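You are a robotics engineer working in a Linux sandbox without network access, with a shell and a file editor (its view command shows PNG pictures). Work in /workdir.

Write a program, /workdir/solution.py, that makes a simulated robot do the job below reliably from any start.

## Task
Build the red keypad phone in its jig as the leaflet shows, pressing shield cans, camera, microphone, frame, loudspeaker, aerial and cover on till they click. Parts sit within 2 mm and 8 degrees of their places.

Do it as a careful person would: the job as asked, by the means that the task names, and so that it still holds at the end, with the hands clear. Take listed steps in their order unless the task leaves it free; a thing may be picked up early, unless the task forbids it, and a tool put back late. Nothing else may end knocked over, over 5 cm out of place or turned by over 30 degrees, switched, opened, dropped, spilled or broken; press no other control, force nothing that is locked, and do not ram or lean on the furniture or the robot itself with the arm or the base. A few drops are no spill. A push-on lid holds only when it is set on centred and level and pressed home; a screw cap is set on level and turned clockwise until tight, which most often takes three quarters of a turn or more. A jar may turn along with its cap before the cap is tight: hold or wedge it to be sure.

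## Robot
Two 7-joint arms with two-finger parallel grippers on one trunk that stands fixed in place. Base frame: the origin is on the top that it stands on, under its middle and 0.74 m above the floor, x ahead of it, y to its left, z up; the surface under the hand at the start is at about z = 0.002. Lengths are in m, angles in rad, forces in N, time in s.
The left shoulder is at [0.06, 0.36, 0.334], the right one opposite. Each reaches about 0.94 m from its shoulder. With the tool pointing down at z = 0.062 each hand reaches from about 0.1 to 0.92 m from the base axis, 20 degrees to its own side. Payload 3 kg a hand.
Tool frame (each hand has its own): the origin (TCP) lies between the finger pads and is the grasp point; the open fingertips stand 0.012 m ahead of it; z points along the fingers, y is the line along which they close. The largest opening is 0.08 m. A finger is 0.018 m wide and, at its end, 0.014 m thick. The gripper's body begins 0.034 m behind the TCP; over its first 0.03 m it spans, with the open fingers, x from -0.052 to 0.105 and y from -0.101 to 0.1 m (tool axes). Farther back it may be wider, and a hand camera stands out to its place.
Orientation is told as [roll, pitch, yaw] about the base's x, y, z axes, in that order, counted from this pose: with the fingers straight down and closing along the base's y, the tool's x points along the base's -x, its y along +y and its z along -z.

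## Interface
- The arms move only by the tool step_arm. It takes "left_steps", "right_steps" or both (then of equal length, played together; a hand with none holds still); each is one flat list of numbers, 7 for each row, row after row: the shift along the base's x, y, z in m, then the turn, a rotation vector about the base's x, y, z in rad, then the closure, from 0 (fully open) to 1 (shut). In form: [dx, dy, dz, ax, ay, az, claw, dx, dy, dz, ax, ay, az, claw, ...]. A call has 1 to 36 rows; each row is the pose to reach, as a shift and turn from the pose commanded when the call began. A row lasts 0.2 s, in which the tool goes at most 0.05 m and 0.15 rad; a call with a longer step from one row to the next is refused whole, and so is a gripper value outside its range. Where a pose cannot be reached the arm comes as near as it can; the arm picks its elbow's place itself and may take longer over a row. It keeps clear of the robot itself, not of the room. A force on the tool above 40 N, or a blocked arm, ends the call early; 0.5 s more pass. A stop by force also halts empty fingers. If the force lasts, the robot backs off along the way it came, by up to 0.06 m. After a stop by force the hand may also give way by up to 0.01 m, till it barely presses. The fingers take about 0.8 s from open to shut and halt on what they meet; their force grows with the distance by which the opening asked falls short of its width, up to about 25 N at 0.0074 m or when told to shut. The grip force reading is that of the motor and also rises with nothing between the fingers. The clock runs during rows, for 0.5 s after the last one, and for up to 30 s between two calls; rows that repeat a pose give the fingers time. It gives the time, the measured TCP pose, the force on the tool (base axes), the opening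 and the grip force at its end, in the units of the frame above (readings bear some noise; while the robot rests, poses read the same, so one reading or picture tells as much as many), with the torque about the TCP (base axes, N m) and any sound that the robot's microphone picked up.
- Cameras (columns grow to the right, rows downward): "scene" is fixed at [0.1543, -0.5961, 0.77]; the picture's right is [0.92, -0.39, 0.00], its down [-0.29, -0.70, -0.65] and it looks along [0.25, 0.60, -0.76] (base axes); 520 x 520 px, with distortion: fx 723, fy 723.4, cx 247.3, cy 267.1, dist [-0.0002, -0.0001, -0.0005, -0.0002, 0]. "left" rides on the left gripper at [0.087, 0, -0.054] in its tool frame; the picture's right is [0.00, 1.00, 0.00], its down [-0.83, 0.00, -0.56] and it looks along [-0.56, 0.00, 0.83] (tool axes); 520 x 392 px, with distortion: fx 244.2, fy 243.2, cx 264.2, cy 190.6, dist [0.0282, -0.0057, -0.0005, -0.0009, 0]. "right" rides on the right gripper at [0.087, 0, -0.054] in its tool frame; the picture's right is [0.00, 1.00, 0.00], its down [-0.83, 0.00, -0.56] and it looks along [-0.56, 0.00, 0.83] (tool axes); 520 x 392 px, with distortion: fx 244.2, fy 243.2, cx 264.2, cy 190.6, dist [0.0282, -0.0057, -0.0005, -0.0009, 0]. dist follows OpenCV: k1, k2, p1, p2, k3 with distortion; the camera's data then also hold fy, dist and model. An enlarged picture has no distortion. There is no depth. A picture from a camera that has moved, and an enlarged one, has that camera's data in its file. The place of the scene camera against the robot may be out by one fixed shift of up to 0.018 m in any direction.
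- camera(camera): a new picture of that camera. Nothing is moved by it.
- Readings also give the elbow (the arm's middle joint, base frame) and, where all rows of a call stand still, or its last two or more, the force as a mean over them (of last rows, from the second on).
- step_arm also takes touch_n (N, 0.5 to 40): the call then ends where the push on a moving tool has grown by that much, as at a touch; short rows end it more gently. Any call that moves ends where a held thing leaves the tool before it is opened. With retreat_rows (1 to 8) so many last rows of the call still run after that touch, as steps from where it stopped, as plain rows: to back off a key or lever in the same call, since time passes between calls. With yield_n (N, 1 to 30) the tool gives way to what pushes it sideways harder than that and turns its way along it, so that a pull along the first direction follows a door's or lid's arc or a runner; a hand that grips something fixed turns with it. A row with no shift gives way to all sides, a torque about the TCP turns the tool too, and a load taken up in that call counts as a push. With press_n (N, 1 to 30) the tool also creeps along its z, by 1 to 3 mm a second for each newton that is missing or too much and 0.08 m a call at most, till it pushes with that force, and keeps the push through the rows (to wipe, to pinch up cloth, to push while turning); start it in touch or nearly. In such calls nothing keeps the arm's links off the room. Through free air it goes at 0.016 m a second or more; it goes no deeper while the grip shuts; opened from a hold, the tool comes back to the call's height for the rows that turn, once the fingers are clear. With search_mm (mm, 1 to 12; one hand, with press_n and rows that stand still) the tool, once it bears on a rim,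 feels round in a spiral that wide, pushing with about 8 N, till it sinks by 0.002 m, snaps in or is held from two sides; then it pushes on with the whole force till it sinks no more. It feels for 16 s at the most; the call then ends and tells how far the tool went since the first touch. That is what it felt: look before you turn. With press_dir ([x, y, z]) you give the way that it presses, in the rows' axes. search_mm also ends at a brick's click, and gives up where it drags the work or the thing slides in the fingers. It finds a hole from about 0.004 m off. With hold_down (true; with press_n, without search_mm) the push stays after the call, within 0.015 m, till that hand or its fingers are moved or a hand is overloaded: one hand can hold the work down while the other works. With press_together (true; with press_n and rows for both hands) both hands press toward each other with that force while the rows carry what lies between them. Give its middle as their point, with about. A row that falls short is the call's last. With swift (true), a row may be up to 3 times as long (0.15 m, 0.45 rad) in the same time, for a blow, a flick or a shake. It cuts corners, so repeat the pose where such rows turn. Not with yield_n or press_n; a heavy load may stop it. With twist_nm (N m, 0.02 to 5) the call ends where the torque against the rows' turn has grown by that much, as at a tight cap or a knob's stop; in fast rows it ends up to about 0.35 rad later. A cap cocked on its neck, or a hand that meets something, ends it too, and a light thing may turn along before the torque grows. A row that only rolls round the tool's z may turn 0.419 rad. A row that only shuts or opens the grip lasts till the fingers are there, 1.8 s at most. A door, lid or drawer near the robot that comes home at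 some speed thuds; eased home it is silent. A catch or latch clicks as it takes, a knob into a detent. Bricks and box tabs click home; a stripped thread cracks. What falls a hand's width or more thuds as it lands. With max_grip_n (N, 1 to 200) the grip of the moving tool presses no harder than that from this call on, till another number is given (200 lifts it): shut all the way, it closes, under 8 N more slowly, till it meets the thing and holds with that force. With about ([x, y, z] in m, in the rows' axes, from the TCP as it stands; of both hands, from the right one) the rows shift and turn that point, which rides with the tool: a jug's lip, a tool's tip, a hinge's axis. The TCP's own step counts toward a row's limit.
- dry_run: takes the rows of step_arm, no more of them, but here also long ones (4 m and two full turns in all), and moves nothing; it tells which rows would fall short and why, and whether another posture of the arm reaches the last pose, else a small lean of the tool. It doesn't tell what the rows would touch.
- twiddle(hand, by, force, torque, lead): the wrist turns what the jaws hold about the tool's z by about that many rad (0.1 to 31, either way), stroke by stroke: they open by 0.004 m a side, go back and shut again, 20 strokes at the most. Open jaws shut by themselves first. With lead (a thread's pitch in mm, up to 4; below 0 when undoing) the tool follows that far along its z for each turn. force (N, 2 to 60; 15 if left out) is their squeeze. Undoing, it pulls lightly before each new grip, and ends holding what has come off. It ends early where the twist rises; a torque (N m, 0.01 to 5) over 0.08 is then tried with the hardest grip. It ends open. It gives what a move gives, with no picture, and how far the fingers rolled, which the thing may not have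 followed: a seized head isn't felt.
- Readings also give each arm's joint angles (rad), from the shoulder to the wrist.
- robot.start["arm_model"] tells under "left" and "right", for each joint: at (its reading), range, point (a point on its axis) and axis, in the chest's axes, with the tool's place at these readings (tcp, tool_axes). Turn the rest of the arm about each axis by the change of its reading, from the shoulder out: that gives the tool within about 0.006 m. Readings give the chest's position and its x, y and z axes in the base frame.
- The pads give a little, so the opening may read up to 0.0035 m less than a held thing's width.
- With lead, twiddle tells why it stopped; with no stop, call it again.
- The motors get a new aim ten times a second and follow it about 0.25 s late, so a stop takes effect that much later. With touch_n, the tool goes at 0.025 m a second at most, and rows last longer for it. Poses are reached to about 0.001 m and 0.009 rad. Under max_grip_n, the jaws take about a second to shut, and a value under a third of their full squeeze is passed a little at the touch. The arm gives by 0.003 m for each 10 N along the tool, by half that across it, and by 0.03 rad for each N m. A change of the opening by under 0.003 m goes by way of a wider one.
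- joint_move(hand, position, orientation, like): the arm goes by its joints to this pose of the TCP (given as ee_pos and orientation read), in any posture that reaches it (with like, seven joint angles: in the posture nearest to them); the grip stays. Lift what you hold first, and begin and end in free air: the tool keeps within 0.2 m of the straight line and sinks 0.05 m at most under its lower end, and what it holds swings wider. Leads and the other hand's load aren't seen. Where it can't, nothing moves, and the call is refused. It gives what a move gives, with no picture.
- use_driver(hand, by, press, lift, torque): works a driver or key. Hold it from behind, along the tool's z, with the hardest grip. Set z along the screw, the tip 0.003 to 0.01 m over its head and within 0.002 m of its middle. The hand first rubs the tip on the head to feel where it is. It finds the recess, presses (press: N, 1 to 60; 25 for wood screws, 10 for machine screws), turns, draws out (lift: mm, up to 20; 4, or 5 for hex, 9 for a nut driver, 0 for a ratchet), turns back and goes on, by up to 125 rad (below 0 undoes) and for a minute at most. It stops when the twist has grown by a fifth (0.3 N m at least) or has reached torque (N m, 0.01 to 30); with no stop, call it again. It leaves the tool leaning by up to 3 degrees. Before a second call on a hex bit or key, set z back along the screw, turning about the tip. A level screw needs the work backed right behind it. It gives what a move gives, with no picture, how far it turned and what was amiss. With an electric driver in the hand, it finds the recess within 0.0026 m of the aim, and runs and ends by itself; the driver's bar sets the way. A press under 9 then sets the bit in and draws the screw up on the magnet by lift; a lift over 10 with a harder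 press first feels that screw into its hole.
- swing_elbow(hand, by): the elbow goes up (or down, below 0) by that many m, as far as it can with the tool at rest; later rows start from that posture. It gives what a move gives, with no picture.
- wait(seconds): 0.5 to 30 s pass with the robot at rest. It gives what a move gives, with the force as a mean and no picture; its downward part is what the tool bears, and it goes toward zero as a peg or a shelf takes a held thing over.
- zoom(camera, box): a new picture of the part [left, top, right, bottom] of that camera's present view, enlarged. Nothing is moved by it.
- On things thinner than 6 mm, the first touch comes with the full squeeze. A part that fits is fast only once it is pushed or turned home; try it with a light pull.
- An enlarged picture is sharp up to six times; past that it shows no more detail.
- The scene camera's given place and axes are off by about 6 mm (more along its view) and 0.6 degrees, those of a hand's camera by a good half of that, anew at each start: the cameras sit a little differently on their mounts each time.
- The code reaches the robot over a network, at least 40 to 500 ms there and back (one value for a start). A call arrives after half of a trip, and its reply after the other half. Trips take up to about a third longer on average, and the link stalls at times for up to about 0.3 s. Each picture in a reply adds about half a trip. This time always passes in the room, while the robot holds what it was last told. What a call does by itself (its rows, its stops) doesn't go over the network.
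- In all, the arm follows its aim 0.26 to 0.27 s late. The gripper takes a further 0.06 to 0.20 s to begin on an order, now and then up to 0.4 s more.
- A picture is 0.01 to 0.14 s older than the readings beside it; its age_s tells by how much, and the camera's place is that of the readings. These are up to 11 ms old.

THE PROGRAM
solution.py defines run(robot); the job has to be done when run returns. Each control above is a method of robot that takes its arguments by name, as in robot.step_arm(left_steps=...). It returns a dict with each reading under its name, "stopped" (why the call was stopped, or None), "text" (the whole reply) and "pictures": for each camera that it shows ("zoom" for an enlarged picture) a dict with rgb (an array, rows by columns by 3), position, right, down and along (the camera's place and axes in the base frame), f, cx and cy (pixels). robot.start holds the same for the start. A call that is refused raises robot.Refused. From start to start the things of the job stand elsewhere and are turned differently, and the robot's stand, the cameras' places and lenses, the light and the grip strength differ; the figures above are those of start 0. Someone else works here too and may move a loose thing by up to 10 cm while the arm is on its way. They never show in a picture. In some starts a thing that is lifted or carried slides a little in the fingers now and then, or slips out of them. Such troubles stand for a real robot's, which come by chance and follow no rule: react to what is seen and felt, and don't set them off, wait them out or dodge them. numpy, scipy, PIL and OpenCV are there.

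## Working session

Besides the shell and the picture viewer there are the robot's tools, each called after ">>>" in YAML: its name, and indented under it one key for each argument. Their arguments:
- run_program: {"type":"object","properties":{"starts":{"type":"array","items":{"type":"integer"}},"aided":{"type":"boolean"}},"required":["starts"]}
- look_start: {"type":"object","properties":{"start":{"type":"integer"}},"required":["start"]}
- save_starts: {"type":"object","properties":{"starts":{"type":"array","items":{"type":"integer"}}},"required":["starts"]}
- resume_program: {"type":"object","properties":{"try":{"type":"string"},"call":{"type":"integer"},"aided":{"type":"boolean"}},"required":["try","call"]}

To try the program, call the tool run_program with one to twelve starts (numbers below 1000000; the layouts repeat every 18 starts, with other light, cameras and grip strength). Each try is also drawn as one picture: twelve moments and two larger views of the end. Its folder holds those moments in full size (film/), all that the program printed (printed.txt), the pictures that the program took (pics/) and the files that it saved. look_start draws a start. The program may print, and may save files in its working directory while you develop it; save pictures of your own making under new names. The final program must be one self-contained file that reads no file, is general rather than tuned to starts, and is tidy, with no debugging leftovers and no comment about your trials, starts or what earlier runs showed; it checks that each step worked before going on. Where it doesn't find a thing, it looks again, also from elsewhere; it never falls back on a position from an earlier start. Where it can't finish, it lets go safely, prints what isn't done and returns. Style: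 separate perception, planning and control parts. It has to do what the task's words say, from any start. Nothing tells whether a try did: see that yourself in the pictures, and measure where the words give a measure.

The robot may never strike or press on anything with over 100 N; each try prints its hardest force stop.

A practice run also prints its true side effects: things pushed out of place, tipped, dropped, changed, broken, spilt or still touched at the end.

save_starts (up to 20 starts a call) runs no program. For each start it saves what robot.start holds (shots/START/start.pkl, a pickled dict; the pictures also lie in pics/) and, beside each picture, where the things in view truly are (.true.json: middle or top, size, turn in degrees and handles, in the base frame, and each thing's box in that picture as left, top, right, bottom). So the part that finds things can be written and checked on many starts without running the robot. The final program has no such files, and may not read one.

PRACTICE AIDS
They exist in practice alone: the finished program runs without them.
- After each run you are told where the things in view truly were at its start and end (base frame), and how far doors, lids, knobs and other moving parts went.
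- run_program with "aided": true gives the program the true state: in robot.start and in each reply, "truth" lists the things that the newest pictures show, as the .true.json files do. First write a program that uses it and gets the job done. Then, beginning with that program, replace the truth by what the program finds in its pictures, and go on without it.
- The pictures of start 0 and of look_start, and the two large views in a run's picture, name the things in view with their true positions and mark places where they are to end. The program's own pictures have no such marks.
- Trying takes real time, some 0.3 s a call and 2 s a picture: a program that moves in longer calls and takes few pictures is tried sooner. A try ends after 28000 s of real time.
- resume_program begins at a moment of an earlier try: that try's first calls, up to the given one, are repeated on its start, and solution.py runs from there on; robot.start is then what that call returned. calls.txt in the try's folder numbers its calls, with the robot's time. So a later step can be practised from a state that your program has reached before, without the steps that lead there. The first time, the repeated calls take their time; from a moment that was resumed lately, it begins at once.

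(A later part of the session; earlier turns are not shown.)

```bash
cd /workdir && cat src/b_models.py src/b_parts.py
```

```text
# ======================================================================================
# Part models: flat patches stacked from the bottom up, as seen from above.
# A part's origin is the middle of its underside, and its +y points to the phone's top.
# ======================================================================================


def box(x, y, width, length, radius=0.0):
    """Counter-clockwise outline of a rectangle with rounded corners."""
    outline = []
    for quarter, (sx, sy) in enumerate([(1, 1), (-1, 1), (-1, -1), (1, -1)]):
        for angle in (quarter + np.linspace(0, 1, 7 if radius else 1)) * np.pi / 2:
            outline.append([x + sx * (width / 2 - radius) + radius * np.cos(angle),
                            y + sy * (length / 2 - radius) + radius * np.sin(angle)])
    return np.array(outline)


def disc(x, y, diameter):
    angles = np.linspace(0, 2 * np.pi, 32, endpoint=False)
    return np.c_[x + diameter / 2 * np.cos(angles), y + diameter / 2 * np.sin(angles)]


@dataclass
class Patch:
    outline: np.ndarray
    z: float
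    colour: tuple = None  # None: an opening
    foot: float = None  # the patch tops a block that reaches down to here
    lip: float = None  # height of a recess's edge


def pocket(outer, inner, top, floor, rim_colour, floor_colour):
    """A rim with a chamfered lead-in round a recess."""
    return [Patch(outer, top, rim_colour), Patch(inner, floor, floor_colour, lip=top - 1)]


def log_colour(rgb):
    return np.log(np.asarray(rgb, np.float32) + 20)


class Model:
    """The shape and look of a thing: a height map, sample points on its edges and on its faces."""

    CELL = 0.2

    def __init__(self, patches, symmetry=1):
        self.patches, self.symmetry = patches, symmetry
        corners = np.vstack([p.outline for p in patches])
        self.size = np.r_[np.ptp(corners, axis=0), max(p.z for p in patches)]
        self.radius = np.linalg.norm(corners, axis=1).max()
        self.corner = corners.min(0) - 2
        self.labels = np.full(np.ceil((self.size[1::-1] + 4) / self.CELL).astype(int), -1, np.int32)
        for i, patch in enumerate(patches):
            cells = np.round((patch.outline - self.corner) / self.CELL * 16).astype(np.int32)
            cv2.fillPoly(self.labels, [cells], i, shift=4)
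        self.known = np.array([p.colour is not None for p in patches] + [False])
        self.heights = np.where(self.known, [p.z for p in patches] + [0], -np.inf)
        self.colours = log_colour([p.colour or (0, 0, 0) for p in patches] + [(0, 0, 0)])
        self.points, self.normals, self.contrasts, self.owners = self._edge_samples()
        self.face_points, self.face_owners = self._face_samples()
        self.template = self._template()

    def label_at(self, xy):
        cells = np.round((xy[..., :2] - self.corner) / self.CELL).astype(int)
        cells = np.clip(cells, 0, np.array(self.labels.shape[::-1]) - 1)
        return self.labels[cells[..., 1], cells[..., 0]]

    def height_at(self, xy):
        return self.heights[self.label_at(xy)]

    def _edge_samples(self):
        samples = []
        for i, patch in enumerate(self.patches):
            ring = np.vstack([patch.outline, patch.outline[:1]])
            along = np.r_[0, np.cumsum(np.linalg.norm(np.diff(ring, axis=0), axis=1))]
            count = int(max(12, along[-1] / np.clip(self.radius / 14, 0.5, 2.5)))
            at = (np.arange(count) + 0.5) * along[-1] / count
            side = np.searchsorted(along, at) - 1
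            tangent = unit(ring[side + 1] - ring[side])
            xy = ring[side] + tangent * (at - along[side])[:, None]
            normal = np.c_[tangent[:, 1], -tangent[:, 0]]
            inner, outer = self.label_at(xy - 0.35 * normal), self.label_at(xy + 0.35 * normal)
            contrast = self.colours[i] - self.colours[outer]
            signed = self.known[i] & self.known[outer] & (np.linalg.norm(contrast, axis=1) > 0.4)
            contrast = unit(contrast) * signed[:, None]
            keep = (inner == i) & (outer < i)
            for z in [patch.lip or patch.z] + ([] if patch.foot is None else [patch.foot]):
                rows = np.c_[xy, np.full(count, z), normal, np.zeros(count), contrast, np.full(count, i)]
                samples.append(rows[keep])
        samples = np.vstack(samples)
        return samples[:, :3], samples[:, 3:6], samples[:, 6:9], samples[:, 9].astype(int)

    def _face_samples(self):
        step = self.radius / 22
        xy = np.mgrid[-self.radius:self.radius:step, -self.radius:self.radius:step].reshape(2, -1).T
        labels = self.label_at(xy)
        keep = self.known[labels]
        for shift in ((1, 0), (0, 1), (-1, 0), (0, -1)):
            keep &= self.label_at(xy + np.array(shift) * max(0.4, step / 3)) == labels
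        return np.c_[xy, self.heights[labels]][keep], labels[keep]

    def _template(self):
        """A few edge points with their normals, and a few face points with their colours, for a coarse search."""
        def spread(chosen, count):
            chosen = np.flatnonzero(chosen)
            return chosen[np.unique(np.linspace(0, len(chosen) - 1, count).astype(int))] if len(chosen) else chosen

        upper = np.array([self.patches[i].foot != z for i, z in zip(self.owners, self.points[:, 2])])
        broad = np.array([np.ptp(p.outline, axis=0).min() > self.radius / 20 + 0.45 for p in self.patches])
        marked = (self.contrasts.any(1) | ~self.known[self.owners]) & broad[self.owners]
        edges = np.r_[spread(upper & (self.owners == 0), 36), spread(upper & marked, 24)]
        shades, shade_of = np.unique(self.colours[self.face_owners], axis=0, return_inverse=True)
        shares = np.sqrt(np.bincount(shade_of.ravel()))
        faces = np.concatenate([spread(shade_of.ravel() == i, round(24 * share / shares.sum()))
                                for i, share in enumerate(shares)])
        return self.points[edges], self.normals[edges], self.face_points[faces], shades, shade_of.ravel()[faces]

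    def turned_to(self, T, yaw):
        """Of the poses that look the same as T, the one nearest to the yaw."""
        turn = wrap(yaw - yaw_of(T))
        return T @ flat(0, 0, 0, turn - wrap(turn, 2 * np.pi / self.symmetry) if self.symmetry else turn)

    def rim(self, T):
        """Points round the thing's lower and upper outline."""
        return apply(T, self.points[self.owners == 0])

    def hides(self, points, eye):
        """Whether the thing stands between the points and the eye; all in its own frame."""
        rays = eye - points
        rises = np.array([0.5, 1.0, 1.7, 2.6, 3.8, 5.5, 8.0])[:, None, None]
        probes = points + rays / np.maximum(rays[:, 2:], 1.0) * rises
        return np.any(self.height_at(probes) > probes[..., 2] + 0.3, axis=0)


def face_down(model, underside=()):
    """The model of a part that lies turned over about its y axis, with the patches that its underside bears."""
    body, height = model.patches[0], model.size[2]
    turned = Patch(body.outline[::-1] * [-1, 1], height - body.foot, body.colour, foot=height - body.z)
    return Model([turned, *underside], model.symmetry)


def on_sides(model):
    """The models of a part that stands on one of its sides, where it is thick enough for that."""
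    body, (width, length, _) = model.patches[0], model.size
    sides = {(width, length), (length, width)} if model.symmetry else ()
    return [Model([Patch(box(0, 0, along, body.z), height, body.colour, foot=0)], symmetry=2)
            for along, height in sorted(sides) if body.z > 0.28 * height]


RED, BLACK, GOLD, STEEL = (125, 42, 38), (48, 50, 52), (185, 152, 78), (180, 178, 168)
GREEN, WHITE, CHIP, GLASS = (46, 92, 72), (188, 188, 178), (40, 42, 40), (40, 41, 35)


def jig_model():
    patches = [Patch(box(0, 0, 91.8, 161.8, 6), 9.45, (154, 151, 142))]
    for sx, sy in itertools.product((-1, 1), repeat=2):
        for thickness, top in ((4.6, 12.4), (2.4, 14.5)):
            patches += [Patch(box(sx * (32 - thickness / 2), sy * 58.3, thickness, 12), top, BLACK, foot=10),
                        Patch(box(sx * 21.4, sy * (69 - thickness / 2), 12, thickness), top, BLACK, foot=10)]
    return Model(patches, symmetry=2)


def tray_model(width):
    return Model([Patch(box(0, 0, width, 146, 8), 4, (150, 155, 155))], symmetry=2)


def shell_model():
    return Model(
        [Patch(box(0, 0, 54, 128, 4.5), 7.2, RED, foot=0.3), Patch(box(0, 0, 50.8, 124.8, 3), 1.2, RED, lip=6.5)]
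        + pocket(box(0, 17.1, 47.6, 63.6, 2.5), box(0, 17.1, 43.7, 59.6, 0.8), 4.8, 1.2, RED, RED)
        + pocket(box(0, 54.3, 18.2, 10.2, 2.5), box(0, 54.3, 15.6, 7.6, 1.3), 4.8, 1.2, RED, RED)
        + [Patch(box(0, 18.6, 37.9, 50.8, 0.8), 1.4, GLASS), Patch(box(0, 54.3, 9.6, 1.5, 0.7), 1.3, BLACK),
           Patch(box(0, -38.6, 42.6, 40.7), 0.6)])


def earpiece_model():
    return Model([Patch(box(0, 0, 15, 7, 1), 2.6, BLACK, foot=0), Patch(box(0, 0, 8, 5, 0.6), 2.8, STEEL),
                  Patch(box(-5.7, 0, 1.4, 4), 2.9, GOLD), Patch(box(5.7, 0, 1.4, 4), 2.9, GOLD)], symmetry=2)


def display_model():
    return Model([Patch(box(0, 0, 43, 59, 0.8), 2.4, (142, 140, 130), foot=0),
                  Patch(box(0, 13.2, 26, 9), 2.45, WHITE), Patch(box(0, -19.8, 24, 17.6), 2.45, (160, 105, 48)),
                  Patch(box(0, -24.6, 16, 3.7), 3.2, GOLD)])


def keypad_model():
    domes = [Patch(disc(x, y, 4.3), 4.7, (132, 132, 121)) for x in (-15, 0, 15) for y in (1.7, -4.4, -11, -17.6)]
    return Model([Patch(box(0, 0, 49.7, 46.8, 3), 4.5, (180, 180, 170), foot=2.4),
                  Patch(box(-17, 14, 9.5, 10.7, 2.5), 4.7, (70, 131, 90)),
                  Patch(box(17, 14, 9.5, 10.7, 2.5), 4.7, (167, 81, 76))] + domes)


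def board_model():
    chips = [(-9, 29, 17.7, 13.5, 2.4), (13.5, 29, 8.5, 6.4, 2.4), (-12, 6, 9.2, 9.2, 1.7), (3, 7, 6.2, 7.2, 1.7),
             (-16, -44, 6.1, 6.1, 1.7)]
    contacts = [Patch(box(x, y, 1.3, 4.2), 3.5, GOLD) for x in (-2.5, 0, 2.5) for y in (-18.3, -25.3)]
    return Model(
        [Patch(box(0, 0, 50, 124, 3), 1.0, GREEN, foot=0)]
        + pocket(box(0, 50, 11.4, 11.4, 1.8), box(0, 50, 8.9, 8.9, 0.6), 3.6, 1.0, STEEL, GREEN)
        + pocket(box(14, -53, 9.8, 9.8, 2.2), box(14, -53, 7.5, 7.5, 1.2), 2.5, 1.0, STEEL, GREEN)
        + [Patch(box(-9, 29, 22.1, 18, 1), 2.3, STEEL), Patch(box(-9, 29, 20.6, 16.4, 0.4), 1, GREEN, lip=2.7),
           Patch(box(13.5, 29, 13.1, 10.9, 1), 2.3, STEEL), Patch(box(13.5, 29, 11.6, 9.4, 0.4), 1, GREEN, lip=2.7)]
        + [Patch(box(x, y, w, h), z, CHIP) for x, y, w, h, z in chips]
        + [Patch(box(15, 4.1, 4, 6), 2.1, STEEL), Patch(box(-6.1, -54.9, 8, 6), 2.8, STEEL),
           Patch(box(0, -21.8, 17, 27, 0.5), 3.3, STEEL), Patch(box(0, -21.8, 10.9, 12.8), 3.45, CHIP)] + contacts)


def can_model(width, length, height):
    holes = [Patch(disc(sx * width / 4, sy * length / 4, 1.05), height, BLACK) for sx in (-1, 1) for sy in (-1, 1)]
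    return Model([Patch(box(0, 0, width - 0.15, length - 0.15, 1.2), height - 0.2, STEEL, foot=0)] + holes, symmetry=2)


def microphone_model():
    return Model([Patch(box(0, 0, 7, 7, 0.9), 2.1, (58, 96, 144), foot=0), Patch(disc(0, 0, 4.35), 2.3, GOLD)],
                 symmetry=4)


def camera_model():
    return Model([Patch(box(0, 0, 8.4, 8.4, 0.4), 3.6, BLACK, foot=0), Patch(disc(0, 0, 6.4), 5.6, BLACK),
                  Patch(disc(0, 0, 3.2), 5.7, (40, 60, 95))], symmetry=4)


def frame_model():
    rims = [(box(-15.4, 52.4, 10, 16, 2), box(-15.4, 52.4, 7.8, 13.8, 1), 6.3),
            (box(15, 54, 13, 12, 2), box(15, 54, 10.8, 9.8, 1), 6.3),
            (disc(-8, 26, 27.1), disc(-8, 26, 24.6), 6.4), (disc(14.7, 20, 12.9), disc(14.7, 20, 10.8), 5.5),
            (box(0, -19.1, 43.2, 58.2, 2.5), box(0, -19.1, 40.8, 55.8, 1), 6.4),
            (box(0, -54.7, 42.8, 12, 2), box(0, -54.7, 40.8, 9.9, 1), 5.5)]
    return Model(
        [Patch(box(0, 0, 50, 124, 3), 6.3, BLACK, foot=0.1), Patch(box(0, 0, 47.4, 121.6, 2), 3.8, BLACK, lip=6.9)]
        + [patch for outer, inner, top in rims for patch in pocket(outer, inner, top, 3.8, BLACK, BLACK)]
        + [Patch(box(0, 50, 12, 12), 3.8), Patch(box(0, -22, 16, 26.1), 3.8),
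           Patch(np.array([(8.1, -12.6), (12.1, -9), (8.1, -9)]), 3.85, WHITE)]
        + [Patch(box(x, 6.9, 1.9, 3.8), 4, GOLD) for x in (-15, -11.5, -8)])


def aerial_model():
    bars = [(-10.4, 2.5, 14), (-12, -2.5, 11), (-10.4, 0, 8), (-2, 0, 4.8)]
    posts = [(-16.8, 0, 6), (-7, -1.25, 3.5), (-3.9, 1.25, 3.5)]
    trace = [box(s * x, s * y, w, 1.1) for x, y, w in bars for s in (-1, 1)]
    trace += [box(s * x, s * y, 1.1, h) for x, y, h in posts for s in (-1, 1)]
    return Model([Patch(box(0, 0, 40, 9, 1), 4, BLACK, foot=0)] + [Patch(t, 4.1, (175, 124, 85)) for t in trace],
                 symmetry=2)


def motor_model():
    return Model([Patch(disc(0, 0, 10), 2.8, STEEL, foot=0), Patch(disc(0, 0, 7.2), 3.1, (181, 160, 75))], symmetry=0)


def loudspeaker_model():
    return Model([Patch(disc(0, 0, 24), 4, BLACK, foot=0), Patch(disc(0, 0, 15), 5.3, STEEL)], symmetry=0)


def sim_model():
    outline = np.array([(7.5, -12.5), (7.5, 9.5), (4.5, 12.5), (-7.5, 12.5), (-7.5, -12.5)])
    return Model([Patch(outline, 0.8, (207, 179, 64), foot=0)])


def torch_model():
    return Model([Patch(box(0, 0, 10, 9, 1), 5.6, WHITE, foot=0), Patch(disc(0, 0, 3), 5.8, (196, 184, 102))],
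                 symmetry=2)


def jack_model():
    pads = [Patch(box(x, y, 1.1, 2.2), 5.1, (210, 165, 80)) for x in (-2, 2) for y in (-3, 3)]
    return Model([Patch(box(0, 0, 7, 13, 0.5), 5, (194, 114, 59), foot=0)] + pads, symmetry=2)


def battery_model():
    contacts = [Patch(box(x, 23.6, 2.3, 6.3), 6.6, GOLD) for x in (-15, -11.5, -8)]
    return Model([Patch(box(0, 0, 40, 55, 0.8), 6.5, (48, 70, 104), foot=0),
                  Patch(box(0, 22.5, 38, 8.3), 6.55, WHITE)] + contacts)


def cover_model():
    slots = [Patch(box(-7.8, 26.2 + 3.2 * k, w, 1.2, 0.6), 11.6, BLACK) for k, w in
             ((-2, 12), (-1, 17), (0, 19), (1, 17), (2, 12))]
    return Model([Patch(box(0, 0, 54, 128, 4.5), 10.7, RED, foot=0), Patch(box(0, 50.2, 13, 13, 3), 11.6, BLACK),
                  Patch(disc(15, 54.1, 7), 11.6, WHITE)] + slots)


UNDERSIDES = {  # where they are not plain
    "front shell": [Patch(box(0, 18.6, 37.9, 50.8, 0.8), 7, GLASS), Patch(box(0, 54.3, 9.6, 1.5, 0.7), 7, BLACK),
                    Patch(box(0, -38.6, 42.6, 40.7), 6.9)],
    "display": [Patch(box(0, 0, 39, 51.8), 3.25, GLASS)],
    "inner frame": [Patch(box(0, 0, 47.4, 121.6, 2), 3.8, BLACK, lip=6.3), Patch(box(0, 50, 12, 12), 3.8),
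                    Patch(box(0, -22, 16, 26.1), 3.8)],
}


# ======================================================================================
# The build, in the leaflet's order
# ======================================================================================

TABLE_TOP, MAT_TOP, TRAY_TOP = 0.0, 2.0, 6.0
CLICK_RISE = 1.5  # a part lies this much higher before it has clicked
ACROSS, ALONG = 0, 1  # the part's axis along which the fingers close


@dataclass
class Grip:
    axis: int
    tip: float  # height of the fingertips over the part's underside
    shifts: tuple = (0,)  # of the fingers along the gripped sides
    squeeze: float = 3.0


@dataclass
class Press:
    spot: tuple  # on the part
    axis: int
    force: float  # the most that it bears, in newtons


@dataclass(eq=False)
class Thing:
    name: str
    model: Model
    rest: float = MAT_TOP  # the usual height of its underside
    pose: np.ndarray = None
    leads: list = field(default_factory=list)  # further places where it may be
    hauled: bool = False

    @property
    def place(self):
        return self.pose


@dataclass(eq=False)
class Part(Thing):
    host: Thing = None
    seat: tuple = None  # in the host's frame
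    fitting_grips: list = None
    press: Press = None
    guises: list = None  # its models as it may lie, face up first
    tray: Thing = None
    handled: bool = False
    placed: bool = False  # let go at its place
    clicked: bool = False
    fitted: bool = False  # seen to be home
    shaken: bool = False  # it may have come loose since
    tries: int = 0
    presses: int = 0  # since it was last set down
    nudges: int = 0
    misses: list = field(default_factory=list)  # where it was last looked for and not seen clearly
    doubts: int = 0  # such looks at the place where it is now thought to be
    failed_grasps: list = field(default_factory=list)

    @property
    def face_up(self):
        return self.model is self.guises[0]

    @property
    def likely_guises(self):
        return self.guises if self.handled or len(self.misses) > 3 else [self.model]

    @property
    def grips(self):
        return self.fitting_grips if self.face_up else [Grip(axis, 0.3) for axis in (ACROSS, ALONG) if self.model.size[axis] < 70]

    @property
    def place(self):
        """Where it belongs."""
        fitted = isinstance(self.host, Part) and self.host.fitted
        return levelled(self.host.pose if fitted else self.host.place) @ flat(*self.seat)

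    @property
    def mouth(self):
        """Where it is let go."""
        return raised(self.place, CLICK_RISE - 0.7 if self.press else 0)


def phone_kit():
    """The jig, the two trays and the parts."""
    jig = Thing("jig", jig_model())
    wide, small = Thing("wide tray", tray_model(236)), Thing("small tray", tray_model(186))
    parts = []

    def add(name, model, tray, host, seat, grips, press=None, on_stand=13.1):
        parts.append(Part(name, model, on_stand if tray else MAT_TOP, host=host, seat=seat, fitting_grips=grips, press=press,
                          guises=[model, face_down(model, UNDERSIDES.get(name, ())), *on_sides(model)], tray=tray))
        return parts[-1]

    spread = (0, -15, 15, -30, 30)
    shell = add("front shell", shell_model(), None, jig, (0, 0, 10), [Grip(ACROSS, 1.5, spread)])
    add("earpiece", earpiece_model(), small, shell, (0, 54.3, 1.7), [Grip(ACROSS, 0.6, (-4.8, 4.8))])
    add("display", display_model(), wide, shell, (0, 17.1, 1.9), [Grip(ALONG, 0.7), Grip(ACROSS, 0.5)])
    add("keypad", keypad_model(), wide, shell, (0, -38.5, 0.2), [Grip(ACROSS, 2.7), Grip(ALONG, 2.7)])
    board = add("circuit board", board_model(), wide, shell, (0, 0, 5.0), [Grip(ACROSS, -0.5, spread[:3])])
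    add("small shield can", can_model(15, 13, 2.6), small, board, (13.5, 29, 1.1),
        [Grip(ALONG, 0.4), Grip(ACROSS, 0.4)], Press((0, 0, 2.4), ALONG, 14), on_stand=11.3)
    add("large shield can", can_model(24, 20, 2.6), None, board, (-9, 29, 1.1),
        [Grip(ALONG, 0.5, (0, -5, 5)), Grip(ACROSS, 0.5, (0, -5, 5))], Press((0, 0, 2.4), ALONG, 14))
    add("microphone", microphone_model(), small, board, (14, -53, 1.1),
        [Grip(ACROSS, 0, (5, -5)), Grip(ALONG, 0, (5, -5))], Press((0, 0, 2.3), ACROSS, 12))
    add("camera", camera_model(), small, board, (0, 50, 1.1),
        [Grip(ACROSS, 1, (5, -5)), Grip(ALONG, 1, (5, -5))], Press((0, 0, 5.7), ACROSS, 12))
    frame = add("inner frame", frame_model(), None, board, (0, 0, 1.1),
                [Grip(ACROSS, 2.5, spread)], Press((0, -1, 3.8), ACROSS, 18))
    add("aerial", aerial_model(), small, frame, (0, -54.4, 4.4),
        [Grip(ALONG, 1.6), Grip(ACROSS, 1.6)], Press((0, 0, 4.1), ACROSS, 5))
    add("vibration motor", motor_model(), small, frame, (14.7, 20, 3.8), [Grip(ALONG, 0.4)])
    add("loudspeaker", loudspeaker_model(), small, frame, (-8, 26, 3.8),
        [Grip(ALONG, 1.6), Grip(ACROSS, 1.6)], Press((0, 0, 5.3), ALONG, 10))
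    add("SIM card", sim_model(), small, frame, (0, -22, 2.6),
        [Grip(ALONG, -1.2, squeeze=2), Grip(ACROSS, -3, squeeze=2)])
    add("torch", torch_model(), small, frame, (15, 54, 3.8), [Grip(ACROSS, 2.8), Grip(ALONG, 2.8)])
    add("earphone jack", jack_model(), small, frame, (-15.4, 52.4, 3.8), [Grip(ACROSS, 2.5), Grip(ALONG, 2.5)])
    add("battery", battery_model(), None, frame, (0, -19.1, 3.8), [Grip(ACROSS, 3.3), Grip(ALONG, 3.3)])
    add("back cover", cover_model(), None, shell, (0, 0, 7.5),
        [Grip(ACROSS, 4, spread)], Press((0, 0, 10.7), ALONG, 25))
    return jig, [wide, small], parts
```

```bash
cd /workdir && cat src/d_survey.py
```

```text
# ======================================================================================
# Perception: the bench
# ======================================================================================

TALLEST, LEAFLET_SLOPE = 275.0, 1.38


def is_marking(model, T, view, others):
    """Whether what looks like the thing at T has rather the colours that another one bears there."""
    points = apply(T, model.face_points)
    seen = view.sample(view.project(points)[None], 1.0)[0]
    own = colour_match(seen, model.colours[model.face_owners]).mean()
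    for other, place in others:
        labels = other.label_at(apply(inverse(place), points))
        if other.radius > model.radius and np.mean(colour_match(seen, other.colours[labels]) * other.known[labels]) > own + 0.05:
            return True
    return False


def sightings(model, sheets, rest, enough=0.6, others=()):
    """The places where the pictures may show the thing, as (score, pose), the likeliest first."""
    found = []
    for sheet in list(sheets):
        for match, T in sheet.search(model, rest, 3):
            views = [view for view in sheet.views if view.sees(model.rim(T)).mean() > 0.1]
            if views and match > 0.25:
                result = fit(model, T, views, 1.5 + model.radius / 20)
                found.append((match * result.score / (1 + 2 * is_marking(model, result.pose, views[0], others)), result.pose))
        if any(score > enough for score, _ in found):
            sheets.insert(0, sheets.pop(sheets.index(sheet)))
            break
    return sorted(found, key=lambda sighting: -sighting[0])


def locate(model, thought, view):
    """The merit and pose of the best match for a thing that lies a short way at most from where it is thought to."""
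    as_thought = fit(model, thought, [view])
    leads = sightings(model, [close_sheet(view, model, thought, 16)], thought[2, 3])
    merit, T = max([(as_thought.score**3, as_thought.pose), *leads], key=lambda lead: lead[0])
    return merit, model.turned_to(T, yaw_of(thought))


def apart(A, B):
    return np.linalg.norm(A[:2, 3] - B[:2, 3])


def is_low(rgb):
    """Nothing tall on the bench is blue or green."""
    return is_green(rgb) | ((rgb[..., 2] > 1.6 * rgb[..., 0]) & (rgb[..., 2] > 60))


def beyond(model, T, points):
    """How far the points lie outside the thing's outline, seen from above; negative inside."""
    local = (points[..., :2] - T[:2, 3]) @ levelled(T)[:2, :2]
    return np.max(np.abs(local) - model.size[:2] / 2, axis=-1)


def covers(model, T, points, margin=0.0):
    return beyond(model, T, points) < margin


def top_of(model, T):
    return T[2, 3] + model.size[2] + model.radius * np.sin(tilt_of(T))


class Ground:
    """Where the mats lie, where they are bare, and what stands tall on them."""

    CELL = 2.5
    CORNER = np.array([0.0, -1000.0])
    SHAPE = (400, 800)

    def __init__(self, views):
        self.views = views
        xy = np.moveaxis(np.indices(self.SHAPE), 0, -1) * self.CELL + self.CORNER
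        self.points = np.dstack([xy, np.full(self.SHAPE, MAT_TOP)])
        self.blue, self.green = (self._large_areas(test) for test in (is_blue, is_green))
        self.blue_mat, self.green_mat = self._hull(self.blue), self._hull(self.green)

    def _large_areas(self, test):
        seen = np.any([view.shows(test, self.points) for view in self.views], axis=0)
        labels, _ = label(binary_opening(seen, iterations=2))
        return (labels > 0) & (np.bincount(labels.ravel())[labels] * self.CELL**2 > 9000)

    def _hull(self, cells):
        hull = np.zeros(self.SHAPE, np.uint8)
        if cells.any():
            cv2.fillConvexPoly(hull, cv2.convexHull(np.int32(np.argwhere(cells)[:, ::-1])), 1)
        return hull > 0

    def cell_of(self, points):
        cells = np.round((points[..., :2] - self.CORNER) / self.CELL).astype(int)
        return tuple(np.moveaxis(np.clip(cells, 0, np.array(self.SHAPE) - 1), -1, 0))

    def height_at(self, points):
        cells = self.cell_of(points)
        return MAT_TOP * (self.blue_mat[cells] | self.green_mat[cells])

    def tall_things(self, flat_things, where):
        """Heights at the points of all that hides the mats and is not known to be flat."""
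        blue_zone, green_zone = (np.maximum.accumulate(mat, axis=0) for mat in (self.blue_mat, self.green_mat))
        green_zone = np.maximum.accumulate(green_zone[:, ::-1], axis=1)[:, ::-1]
        hidden = (blue_zone | green_zone) & ~self.blue & ~self.green
        for model, T in flat_things:
            hidden &= ~covers(model, T, self.points, 6)
        hidden = binary_opening(hidden, iterations=4)
        ahead = np.cumsum(hidden, axis=0)
        depth = (ahead - np.maximum.accumulate(ahead * ~hidden, axis=0)) * self.CELL
        limit = np.where(blue_zone, np.minimum(LEAFLET_SLOPE * depth, TALLEST), TALLEST * hidden)
        heights = limit[self.cell_of(where)]
        for z in np.arange(TALLEST, 20, -15):
            points = np.dstack([where, np.full(heights.shape, z)])
            past = [view.shows(is_low, points) for view in self.views]
            heights[np.any(past, axis=0) & (heights > z)] = z
        return heights


class Bench:
    """What is known of the things on the bench."""

    def __init__(self):
        self.jig, self.trays, self.parts = phone_kit()
        self.ground = None
        self.stands = []  # the pedestals that the parts have left

    def loose(self):
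        return [part for part in self.parts if not part.fitted]

    def things(self, but=()):
        known = [thing for thing in [self.jig, *self.trays, *self.parts] if thing.pose is not None]
        return [(thing.model, thing.pose) for thing in known if thing not in but] + self.stands

    def neighbours(self, part, T):
        """The other parts that may hide some of this one at T."""
        return [(other.model, other.pose) for other in self.parts if other is not part and other.pose is not None
                and apart(other.pose, T) < other.model.radius + part.model.radius + 8]

    def close_to(self, part, T):
        """The stray parts that the fingers may meet when they go for this one at T."""
        return [other for other in self.parts if other is not part and other.pose is not None and not other.placed
                and not self.stands_on_tray(other) and covers(other.model, other.pose, part.model.rim(T), 18).any()]

    def find_jig(self, sheets):
        leads = sightings(self.jig.model, sheets, MAT_TOP)
        if leads and leads[0][0] > 0.4:
            self.jig.pose = self.jig.model.turned_to(leads[0][1], -np.pi / 2)
        return self.jig.pose is not None

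    def find_part(self, part, sheets, least):
        """Takes the best sighting that is at least this good, and tells how good it is. Places that have failed count less."""
        leads = [(score / 2 ** sum(apart(T, miss) < 12 for miss in part.misses), T) for model in part.likely_guises
                 for score, T in sightings(model, sheets, part.rest, others=self.things(but=[part])) if score > least]
        if not leads:
            return 0.0
        scores, poses = zip(*sorted(leads, key=lambda lead: -lead[0]))
        yaw = -np.pi / 2 if part.pose is None else yaw_of(part.pose)
        poses = [T for i, T in enumerate(poses) if all(apart(T, before) > 12 for before in poses[:i])]
        part.pose, *part.leads = [part.model.turned_to(T, yaw) for T in poses[:4]]
        return scores[0]

    def guise_at(self, part, T, views):
        """The model that suits the part as it lies near T, and its pose. A plain one has to stand out from known things."""
        def rated(model):
            merit, there = locate(model, T, views[0])
            result = measure(model, there, views, self.neighbours(part, T))
            middle = apply(result.pose, [(0, 0, model.size[2] / 2)])
            sunk = model is not part.guises[0] and depth_in(self.things(but=[part]), self.ground, middle) > 0.5
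            log("    guise", part.guises.index(model), "%.2f" % merit, "sup %.2f like %.2f marks %.2f E %.2f" % (result.support, result.likeness, result.marks, np.sqrt(merit) * result.evidence), desc(result.pose), "sunk" * bool(sunk))
            return np.sqrt(merit) * result.evidence * (not sunk), model, there

        return max(map(rated, part.likely_guises), key=lambda rating: rating[0])[1:]

    def find_trays(self, sheets):
        for tray in self.trays:
            own = [part.pose[:3, 3] for part in self.loose() if part.tray is tray and part.pose is not None]
            leads = [(score * covers(tray.model, T, np.reshape(own, (-1, 3)), -8).sum(), T)
                     for score, T in sightings(tray.model, sheets, MAT_TOP, enough=1.0)]
            score, T = max(leads, key=lambda lead: lead[0], default=(0, None))
            if score > 0.2 * max(len(own), 1):
                tray.pose = tray.model.turned_to(T, -np.pi / 2)

    def take_stock(self, sheets):
        for part in self.parts:
            self.find_part(part, sheets, 0.25)
        self.find_trays(sheets)
        for part in self.parts:
            if part.pose is not None and part.tray and part.tray.pose is not None:
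                part.pose = part.model.turned_to(part.pose, yaw_of(part.tray.pose))

    @staticmethod
    def stands_on_tray(part):
        tray = part.tray
        return (tray is not None and tray.pose is not None and abs(part.pose[2, 3] - part.rest) < 2
                and covers(tray.model, tray.pose, part.pose[:3, 3]))

    def lies_on_a_part(self, part):
        return any(covers(other.model, other.pose, part.pose[:3, 3]) for other in self.parts
                   if other is not part and other.pose is not None and other.pose[2, 3] < part.pose[2, 3])

    def move_with_load(self, carrier, T):
        """Notes that a tray or the jig has gone to T, and with it all that lies on it."""
        def moved_on(place):
            return T @ inverse(carrier.pose) @ place if covers(carrier.model, carrier.pose, place[:3, 3]) else place

        self.stands = [(model, moved_on(place)) for model, place in self.stands]
        for part in self.parts:
            part.pose = None if part.pose is None else moved_on(part.pose)
        carrier.pose = T

    def blocker(self, part):
        """A stray part that lies on this one or on the jig."""
        for other in self.parts:
            if other is not part and other.pose is not None and not other.placed and (other.model.radius < 40 or other.tries):
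                rim = other.model.rim(other.pose)
                on_part = other.model.radius < part.model.radius and covers(part.model, part.pose, rim, 3).any()
                if on_part or covers(self.jig.model, self.jig.pose, rim, -1).any():
                    return other
        return None

    def laid_after(self, part):
        return [(other.model, other.place) for other in self.parts[self.parts.index(part) + 1:] if other.placed]

    def shake(self):
        """Notes that the fitted parts that still lie open to view have to be checked again."""
        for part in self.parts:
            if part.fitted:
                depths = depths_in(self.laid_after(part), self.ground, apply(part.pose, part.model.face_points))
                part.shaken = np.mean(depths < 0) > 0.35
        for part in self.parts:
            part.fitted &= not part.shaken

    def measure_hosts(self, part, looks):
        """Fits the parts that carry others anew, as they shift a little under each press."""
        if part.model.radius > 60:
            align(self.jig.model, self.jig.pose, looks, self.neighbours(self.jig, self.jig.pose) + [(part.model, part.place)])
            return
        part.host.pose = align(part.host.model, part.host.pose, looks, self.neighbours(part.host, part.host.pose))
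        log("   host", part.host.name, desc(inverse(self.jig.pose) @ part.host.pose))
        for other in self.parts:
            if other.fitted and other.model.radius < 60:
                other.pose = other.place
            elif other.fitted and other is not part.host and any(guest.host is other for guest in self.loose()):
                result = fit(other.model, other.pose, [views[-1] for views in looks], 1.0, LEVEL, self.neighbours(other, other.pose))
                log("   host", other.name, desc(inverse(self.jig.pose) @ result.pose), "sup %.2f vis %.2f" % (result.support, result.visible))
                if result.support > 0.5 and result.visible > 0.08:
                    other.pose = between(other.pose, result.pose, 0.6)

    def drop(self, part):
        """Takes a part that was lost in the air to lie on what is under it."""
        T = levelled(part.pose)
        part.pose = at_height(T, np.median(self.heights_under(part, T)))

    def heights_under(self, part, T):
        return depths_in(self.things(but=[part]), self.ground, part.model.rim(T) * [1, 1, 0])


def twist(part):
    return abs(wrap(yaw_of(part.model.turned_to(part.pose, yaw_of(part.place))) - yaw_of(part.place)))


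def misfit(part):
    """How far the part's outline lies from its place: sideways, and upward."""
    off = part.model.rim(part.model.turned_to(part.pose, yaw_of(part.place))) - part.model.rim(part.place)
    return np.linalg.norm(off.mean(0)[:2]) + part.model.radius * twist(part) / 2, off[:, 2].max()


def would_click_askew(part):
    return part.press and not part.clicked and twist(part) > 0.085 + 0.003 * part.tries


def lies_in_place(part):
    """Whether the part is in its pocket, or, if it has yet to click, in the pocket's mouth."""
    sideways, up = misfit(part)
    if part.press:
        return sideways < (3.0 if part.clicked else 1.7) and up < CLICK_RISE + 1.4 and not would_click_askew(part)
    leeway = 1 + 0.2 * min(part.nudges, 2)
    return max(sideways, up) < 1.2 * leeway and tilt_of(part.pose) < 0.08 * leeway


def lies_near_place(part):
    sideways, up = misfit(part)
    return sideways < 3.5 and up < 5 and not would_click_askew(part)
```

```bash
cd /workdir && cat src/d_find.py; cat dev/x3.py; cat tmp/t25.py; cat dev/devrun.py
```

```text
# ======================================================================================
# Perception: searching for a model anywhere in the pictures from one camera place
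# ======================================================================================


class Sheet:
    """The pictures from one camera place, laid out on a level plane. Rows run along y, columns along x."""

    PLANE = 10.0
    DIRECTIONS = 8

    def __init__(self, views, middle, half_size, cell):
        self.views, self.cell, self.eye = views, cell, views[0].camera[:3, 3]
        self.corner = np.array(middle[:2]) - half_size
        size = np.ceil(2 * np.broadcast_to(half_size, 2) / cell / 8).astype(int) * 8
        self.image, self.valid = np.zeros((*size[::-1], 3), np.float32), np.zeros(size[::-1], bool)
        corners = np.float32([(0, 0), (size[0], 0), size, (0, size[1])]) / 4 + np.float32(size) * 3 / 8
        coarse = self.ground(np.moveaxis(np.mgrid[3.5:size[1]:8, 3.5:size[0]:8][::-1], 0, -1))
        for view in views:
            seen = np.kron(view.sees(coarse, margin=6), np.ones((8, 8), bool))
            warp = cv2.getPerspectiveTransform(corners, np.float32(view.project(self.ground(corners))))
            self.image[seen] = cv2.warpPerspective(view.image, warp, tuple(map(int, size)), borderMode=cv2.BORDER_REPLICATE,
                                                   flags=cv2.INTER_LINEAR | cv2.WARP_INVERSE_MAP)[seen]
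            self.valid |= seen
        self.levels = {}

    def ground(self, cells):
        xy = self.corner + cells * self.cell
        return np.concatenate([xy, np.full((*xy.shape[:-1], 1), self.PLANE)], axis=-1)

    def level(self, shrink):
        """The sheet at a coarser scale, and per direction how clear an edge lies at or next to each cell."""
        if shrink not in self.levels:
            image = cv2.resize(self.image, None, fx=1 / shrink, fy=1 / shrink, interpolation=cv2.INTER_AREA)
            valid = cv2.erode(np.uint8(self.valid[::shrink, ::shrink]), np.ones((3, 3)))
            gx, gy = (cv2.Sobel(image, cv2.CV_32F, k, 1 - k, scale=1 / 8) for k in (1, 0))
            xx, xy, yy = ((a * b).sum(-1) for a, b in ((gx, gx), (gx, gy), (gy, gy)))
            edges = []
            for angle in np.arange(self.DIRECTIONS) * 2 * np.pi / self.DIRECTIONS:
                along = (xx - yy) * np.float32(np.cos(angle)) + 2 * xy * np.float32(np.sin(angle))
                edge = np.maximum(along / (xx + yy + 0.045**2), 0) * valid
                edges.append(np.uint8(40 * edge + 60 * cv2.dilate(edge, np.ones((3, 3)))))
            self.levels[shrink] = image, valid, edges
        return self.levels[shrink]

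    def maps(self, model, cells_per_radius):
        """The scale that suits the model, and at that scale the maps of edges and of the model's colours."""
        shrink = int(np.clip(2 ** np.round(np.log2(model.radius / cells_per_radius / self.cell)), 1, 8))
        image, valid, edges = self.level(shrink)
        return shrink, edges, [np.uint8(100 * colour_match(image, shade) * valid) for shade in model.template[3]]

    def direction(self, normals):
        angles = np.arctan2(normals[..., 1], normals[..., 0])
        return np.round(angles / np.pi * self.DIRECTIONS).astype(int) % self.DIRECTIONS

    def search(self, model, rest, count):
        """The likeliest level poses of a thing whose underside is at about the height rest, with their scores."""
        shrink, edges, faces = self.maps(model, 22)
        rows, columns = edges[0].shape
        top = rest + model.patches[0].z
        scale = (self.eye[2] - self.PLANE) / (self.eye[2] - top) / self.cell / shrink
        pad = int(model.radius * scale) + 2
        edges, faces = ([np.pad(m, pad).astype(np.uint16) for m in maps] for maps in (edges, faces))
        points, normals, spots, _, shade_of = model.template

        def total(maps, which, offsets):
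            sums = np.zeros((rows, columns), np.uint16)
            for k, (x, y) in zip(which, np.round(offsets[:, :2] * scale).astype(int) + pad):
                sums += maps[k][y:y + rows, x:x + columns]
            return sums.astype(np.float32) / (100 * len(which))

        period = 2 * np.pi / model.symmetry if model.symmetry else 1e-3
        best, yaws = np.zeros((2, rows, columns), np.float32)
        for yaw in np.linspace(0, period, int(period * model.radius * scale / 2.2) + 1, endpoint=False):
            turn = flat(0, 0, 0, yaw)
            score = total(edges, self.direction(apply(turn, normals)), apply(turn, points))
            score *= total(faces, shade_of, apply(turn, spots))
            yaws[score > best] = yaw
            np.maximum(best, score, out=best)
        found = []
        for _ in range(count):
            row, column = np.unravel_index(best.argmax(), best.shape)
            ray = self.ground(np.array([column, row]) * shrink + (shrink - 1) / 2) - self.eye
            middle = self.eye + ray * (top - self.eye[2]) / ray[2]
            found.append((float(best[row, column]), flat(*middle[:2], rest, yaws[row, column])))
            cv2.circle(best, (int(column), int(row)), int(0.6 * model.radius * scale) + 1, 0, -1)
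        return found

    def rate(self, model, maps, turns, places):
        """Scores for many poses, given as rotation matrices (n, 3, 3) and positions (n, 3)."""
        shrink, edges, faces = maps
        points, normals, spots, _, shade_of = model.template

        def cells(local):
            rays = local @ turns.transpose(0, 2, 1) + (places - self.eye)[:, None]
            xy = self.eye[:2] + rays[..., :2] * (self.PLANE - self.eye[2]) / rays[..., 2:]
            return ((xy - self.corner) / self.cell + 0.5) / shrink

        def mean(layers, which, at):
            at = np.clip(at.astype(int), 0, np.array(layers[0].shape[::-1]) - 1)
            return np.array(layers)[which, at[..., 1], at[..., 0]].mean(1) / 100

        at = cells(points)
        along = cells(points + np.cross(UP, normals)) - at
        return mean(edges, self.direction(along[..., ::-1] * [1, -1]), at) * mean(faces, shade_of, cells(spots))


def close_sheet(view, model, T, spare):
    """A sheet of one picture, round a thing at T."""
    eye = view.camera[:3, 3]
    stretch = (eye[2] - Sheet.PLANE) / (eye[2] - T[2, 3] - model.size[2])
    return Sheet([view], eye + stretch * (T[:3, 3] - eye), stretch * (model.radius + spare), model.radius / 44)


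def hunt(model, T, views, cover=()):
    """The pose of a thing that may lie aslant near T, by trying many poses and narrowing down on the best."""
    random = np.random.default_rng(0)
    sheets = [close_sheet(view, model, T, 25) for view in views]
    ray = T[:3, 3] - sheets[0].eye
    spread = np.array([1.0, 1.0, 6.0, 0.35, 0.35, 0.15])
    guesses = random.normal(0, spread, (6000, 6)) + [0, 0, 3, 0, 0, 0]
    for detail, rounds in ((11, (0.4, 0.3, 0.2)), (22, (0.15, 0.1, 0.06))):
        maps = [sheet.maps(model, detail) for sheet in sheets]
        for share in rounds:
            turns = Rotation.from_rotvec(guesses[:, 3:]).as_matrix() @ T[:3, :3]
            places = T[:3, 3] + guesses[:, :3] + guesses[:, 2:3] * [*ray[:2] / ray[2], 0]
            places += model.size[2] * (T[:3, 2] - turns[:, :, 2])
            score = np.prod([sheet.rate(model, m, turns, places) for sheet, m in zip(sheets, maps)], axis=0)
            best = np.argsort(-score)[:150]
            guesses = np.vstack([guesses[best], np.repeat(guesses[best], 12, 0) + random.normal(0, share * spread, (1800, 6))])
    fits = []
    for i in best[::25]:
        start = pose(places[i])
        start[:3, :3] = turns[i]
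        fits.append(fit(model, fit(model, start, views, 1.0, FREE, cover).pose, views, 0.7, FREE, cover))
    return max(fits, key=lambda f: f.score)


def corner_likeness(model, T, view):
    """How well the corners show the thing's colour; it tells which way a cut corner points."""
    body = model.patches[0]
    pixels = view.project(apply(T, np.c_[0.92 * body.outline, np.full(len(body.outline), body.z)]))
    return float(colour_match(view.sample(pixels[None])[0], model.colours[0]).mean())


def measure(model, T, views, cover=()):
    """The pose of a thing near T from two pictures, the steeper one first."""
    result = resolve(model, T, views, cover)
    if model.symmetry == 1 and model.radius < 20:
        turned = fit(model, result.pose @ flat(0, 0, 0, np.pi), views, 0.7, FREE, cover)
        result = max(result, turned, key=lambda f: f.support + corner_likeness(model, f.pose, views[0]))
    if result.support < 0.65 and model.radius < 20:
        result = max(result, resolve(model, T @ flat(0, 0, 0, np.pi / 2), views, cover), key=lambda f: f.score)
    if result.support < 0.65:
        result = max(result, hunt(model, T, views, cover), key=lambda f: f.score)
    return result


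def laid_flat(model, T, views, levels, cover=()):
    """A pose that is level but for noise, fitted as level, and on one of the levels if it is near that."""
    if tilt_of(T) > max(0.025, 0.7 / model.radius):
        return T
    T = fit(model, levelled(T), views, 0.7, UPRIGHT, cover).pose
    rise = min(np.array(levels) - T[2, 3], key=abs)
    return fit(model, along_sight(T, views[-1], rise), views[-1:], 0.7, LEVEL, cover).pose if abs(rise) < 1 else T


def align(model, T, looks, cover):
    """Fits a thing of known height in the last picture of two looks, and shifts the looks till they agree on it."""
    fits = [fit(model, T, views[-1:], 1.5, LEVEL, cover) for views in looks]
    if any(result.support < 0.5 or result.visible < 0.08 for result in fits):
        return T
    agreed = between(fits[0].pose, fits[1].pose, 0.65)
    for result, views in zip(fits, looks):
        for view in views:
            view.tool = agreed @ inverse(result.pose) @ view.tool
    return agreed


def measure_held(model, view, held):
    """Fits a part in the fingers, in the tool's frame. As they close it may ride up and roll, but hardly slide or twist."""
    freedom = np.array([0.2, 1, 3, 0.2, 0.1, 0.02]) if model.radius < 25 else np.array([3, 3, 3, 0.05, 0.05, 0.1])
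    fits = []
    for rise, reach in ((0, 1.5), (-1.5, 1.5), (1.5, 1.5), (0, 4)):
        fits.append(fit(model, view.tool @ pose((0, 0, rise)) @ held, [view], reach, freedom, axes=view.tool))
        if fits[-1].support > 0.7:
            break
    best = max(fits, key=lambda f: f.support)
    return replace(best, pose=inverse(view.tool) @ best.pose)


def run(robot):
    b = Builder(robot); b.survey()
    x = b.bench.parts[0].pose[0, 3]; k = int(np.argmin(np.abs(x - np.array([536, 429, 509]))))
    tipped = []
    _lay = Builder.lay
    def lay(self, part, grasp, held, goal):
        _lay(self, part, grasp, held, goal)
        if grasp.roll_over: tipped.append(part); log('   TIPPED by %.0f' % np.degrees(grasp.roll_over), desc(goal))
    Builder.lay = lay
    for p in sorted(b.bench.parts[k::3], key=lambda p: p.model.radius):
        log('==', p.name, 'real %.0f' % (time.time() - _t0))
        top, back = p.guises[:2]
        p.guises = [None, top]
        for _ in range(3):
            b.attempt(b.move, p)
            if p in tipped: break
        p.guises = [top, back]
        if p in tipped:
            def photo():
                hand = b.arms.working; hand.open_up()
                b.look_from(hand, p.pose[:3, 3], hand.yaw, STEEP_VIEW[0], max(STEEP_VIEW[1], top.radius / 260))
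                for t in b.link.call('camera', camera=hand.side).get('truth') or []: TRUTH[t['name']] = t
                wide = b.look_at(hand, p, p.pose, 45)
                t = TRUTH.get(_TN.get(p.name, p.name)); log('   LANDED', truth_of(p))
                if t: p.pose = flat(*np.array(t['centre'][:2]) * 1000, 2, np.radians(t['yaw']))
                views = [b.look_at(hand, p, p.pose, 8)]
                b.look_from(hand, p.pose[:3, 3], hand.yaw, *SIDE_VIEW, unlike=views[0])
                views.append(b.look_at(hand, p, p.pose, 8))
                keep('back_' + p.name, views + [wide], T=p.pose, truth=t)
            b.attempt(photo); p.model = back
    b.finish()
# face-up pictures: margin of the top guise
import sys; sys.path.insert(0,'/workdir/dev')
from lib import *
import collections
P={p.name.replace(' ','_'):p for p in phone_kit()[2]}
R=collections.defaultdict(list)
for f in sys.argv[1:]:
    d=kept(f); name=f.split('/')[-1][4:-4].split('_',1)[1]; p=P[name]; T=d['T']; E=[]
    for g in p.guises:
        merit,L=locate(g,T,d['views'][0]); r=measure(g,L,d['views'][:2]); E.append(np.sqrt(merit)*r.evidence)
    R[name].append(E[0]/max(E[1:]))
    if R[name][-1]<1.2: print(f,np.round(E,2),flush=True)
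for k,v in R.items(): print('%-18s'%k,np.round(sorted(v)[:8],2))

# ---- dev only: checkpoints and resuming ----
import copy, zlib
RESUME = None
_calls = [0]
_call = Link.call
def _counted(self, control, **a):
    r = _call(self, control, **a); _calls[0] += 1
    if r.get('heard'): log('      heard', r['heard'], 'at call', _calls[0], control)
    if r.get('stopped'): log('      stopped', r['stopped'], 'at call', _calls[0], control)
    for t in r.get('truth') or []: TRUTH[t['name']] = t
    return r
TRUTH = {}
_TN = {'torch': 'torch module', 'SIM card': 'sim card', 'battery': 'phone battery', 'camera': 'phone camera', 'loudspeaker': 'round loudspeaker'}
def truth_of(part):
    t = TRUTH.get(_TN.get(part.name, part.name))
    return t and 'true %s yaw %s tilt %s' % (np.round(np.array(t['centre']) * 1000).astype(int), t['yaw'], t['tilt'])
Link.call = _counted
_install = Builder.install
def _save(b):
    things = [b.bench.jig, *b.bench.trays, *b.bench.parts]
    g = b.bench.ground
    st = dict(calls=_calls[0], start={k: v for k, v in b.start.items() if k != 'pictures'}, sounds=b.link.sounds,
              reply={k: v for k, v in b.link.reply.items() if k != 'pictures'},
              things={t.name: {k: v for k, v in vars(t).items() if k in ('pose', 'leads', 'fitted', 'failed_grasps', 'placed', 'clicked', 'presses', 'doubts', 'nudges', 'misses', 'hauled', 'shaken', 'tries', 'handled')} for t in things},
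              guise={t.name: [g is t.model for g in t.guises].index(True) for t in b.bench.parts},
              stands=[([t.name for t in b.bench.parts if any(g is m for g in t.guises)][0], T) for m, T in b.bench.stands],
              ground=(g.blue, g.green, g.blue_mat, g.green_mat), room=(b.room.far_wall, b.room.left_wall, b.room.heights.astype('f4')),
              hands=[dict(eye=vars(h.eye), other=h.planner.other, asked_opening=h.asked_opening, reluctance=h.reluctance, unfit=h in b.arms.unfit) for h in b.arms.hands])
    open('state_%04d.pk' % _calls[0], 'wb').write(zlib.compress(pickle.dumps(st), 1))
def _saving(self, part):
    _save(self); log(' -- try', part.name, truth_of(part), 'call', _calls[0], 'real %.0f' % (time.time() - _t0))
    return _install(self, part)
Builder.install = _saving
_init = Builder.__init__
def _keeping(self, robot):
    _init(self, robot); self.start = robot.start
Builder.__init__ = _keeping
_t0 = time.time()
def restore(path, robot=None):
    st = pickle.loads(zlib.decompress(open(path, 'rb').read()))
    class R: start = dict(st['start'], pictures={'scene': {'position': [.1543, -.5961, .77]}})
    b = Builder(R); b.link.robot = robot; b.link.reply = st['reply']; b.link.sounds = set() if isinstance(st['sounds'], list) else st['sounds']; _calls[0] = st['calls']
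    things = {t.name: t for t in [b.bench.jig, *b.bench.trays, *b.bench.parts]}
    for n, d in st['things'].items(): vars(things[n]).update(d)
    for p in b.bench.parts:
        if isinstance(p.misses, int): p.misses = []; p.handled = p.tries > 1
    for n, i in st.get('guise', {}).items(): things[n].model = things[n].guises[i]
    b.bench.stands = [(things[n].guises[0], T) for n, T in st['stands']]
    g = b.bench.ground = Ground([]) if False else Ground.__new__(Ground)
    g.points = np.dstack([np.moveaxis(np.indices(g.SHAPE), 0, -1) * g.CELL + g.CORNER, np.full(g.SHAPE, MAT_TOP)])
    g.blue, g.green, g.blue_mat, g.green_mat = st['ground']; b.room.furnish(*st['room'])
    for h, d in zip(b.arms.hands, st['hands']):
        vars(h.eye).update(d['eye']); h.planner.other = d['other']; h.asked_opening = d['asked_opening']; h.reluctance = d['reluctance']
        if d['unfit']: b.arms.unfit.append(h)
    b.arms.choose_parking(b.bench.jig.pose[:2, 3]); b.arms.working = min(b.arms.hands, key=lambda h: h.reluctance)
    for p in b.bench.parts: p.clicked, p.placed = p.clicked or p.fitted, p.placed or p.fitted
    return b
_run = run
def run(robot):
    if not RESUME: return _run(robot)
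    b = restore(RESUME, robot); b.build(); b.finish()
```

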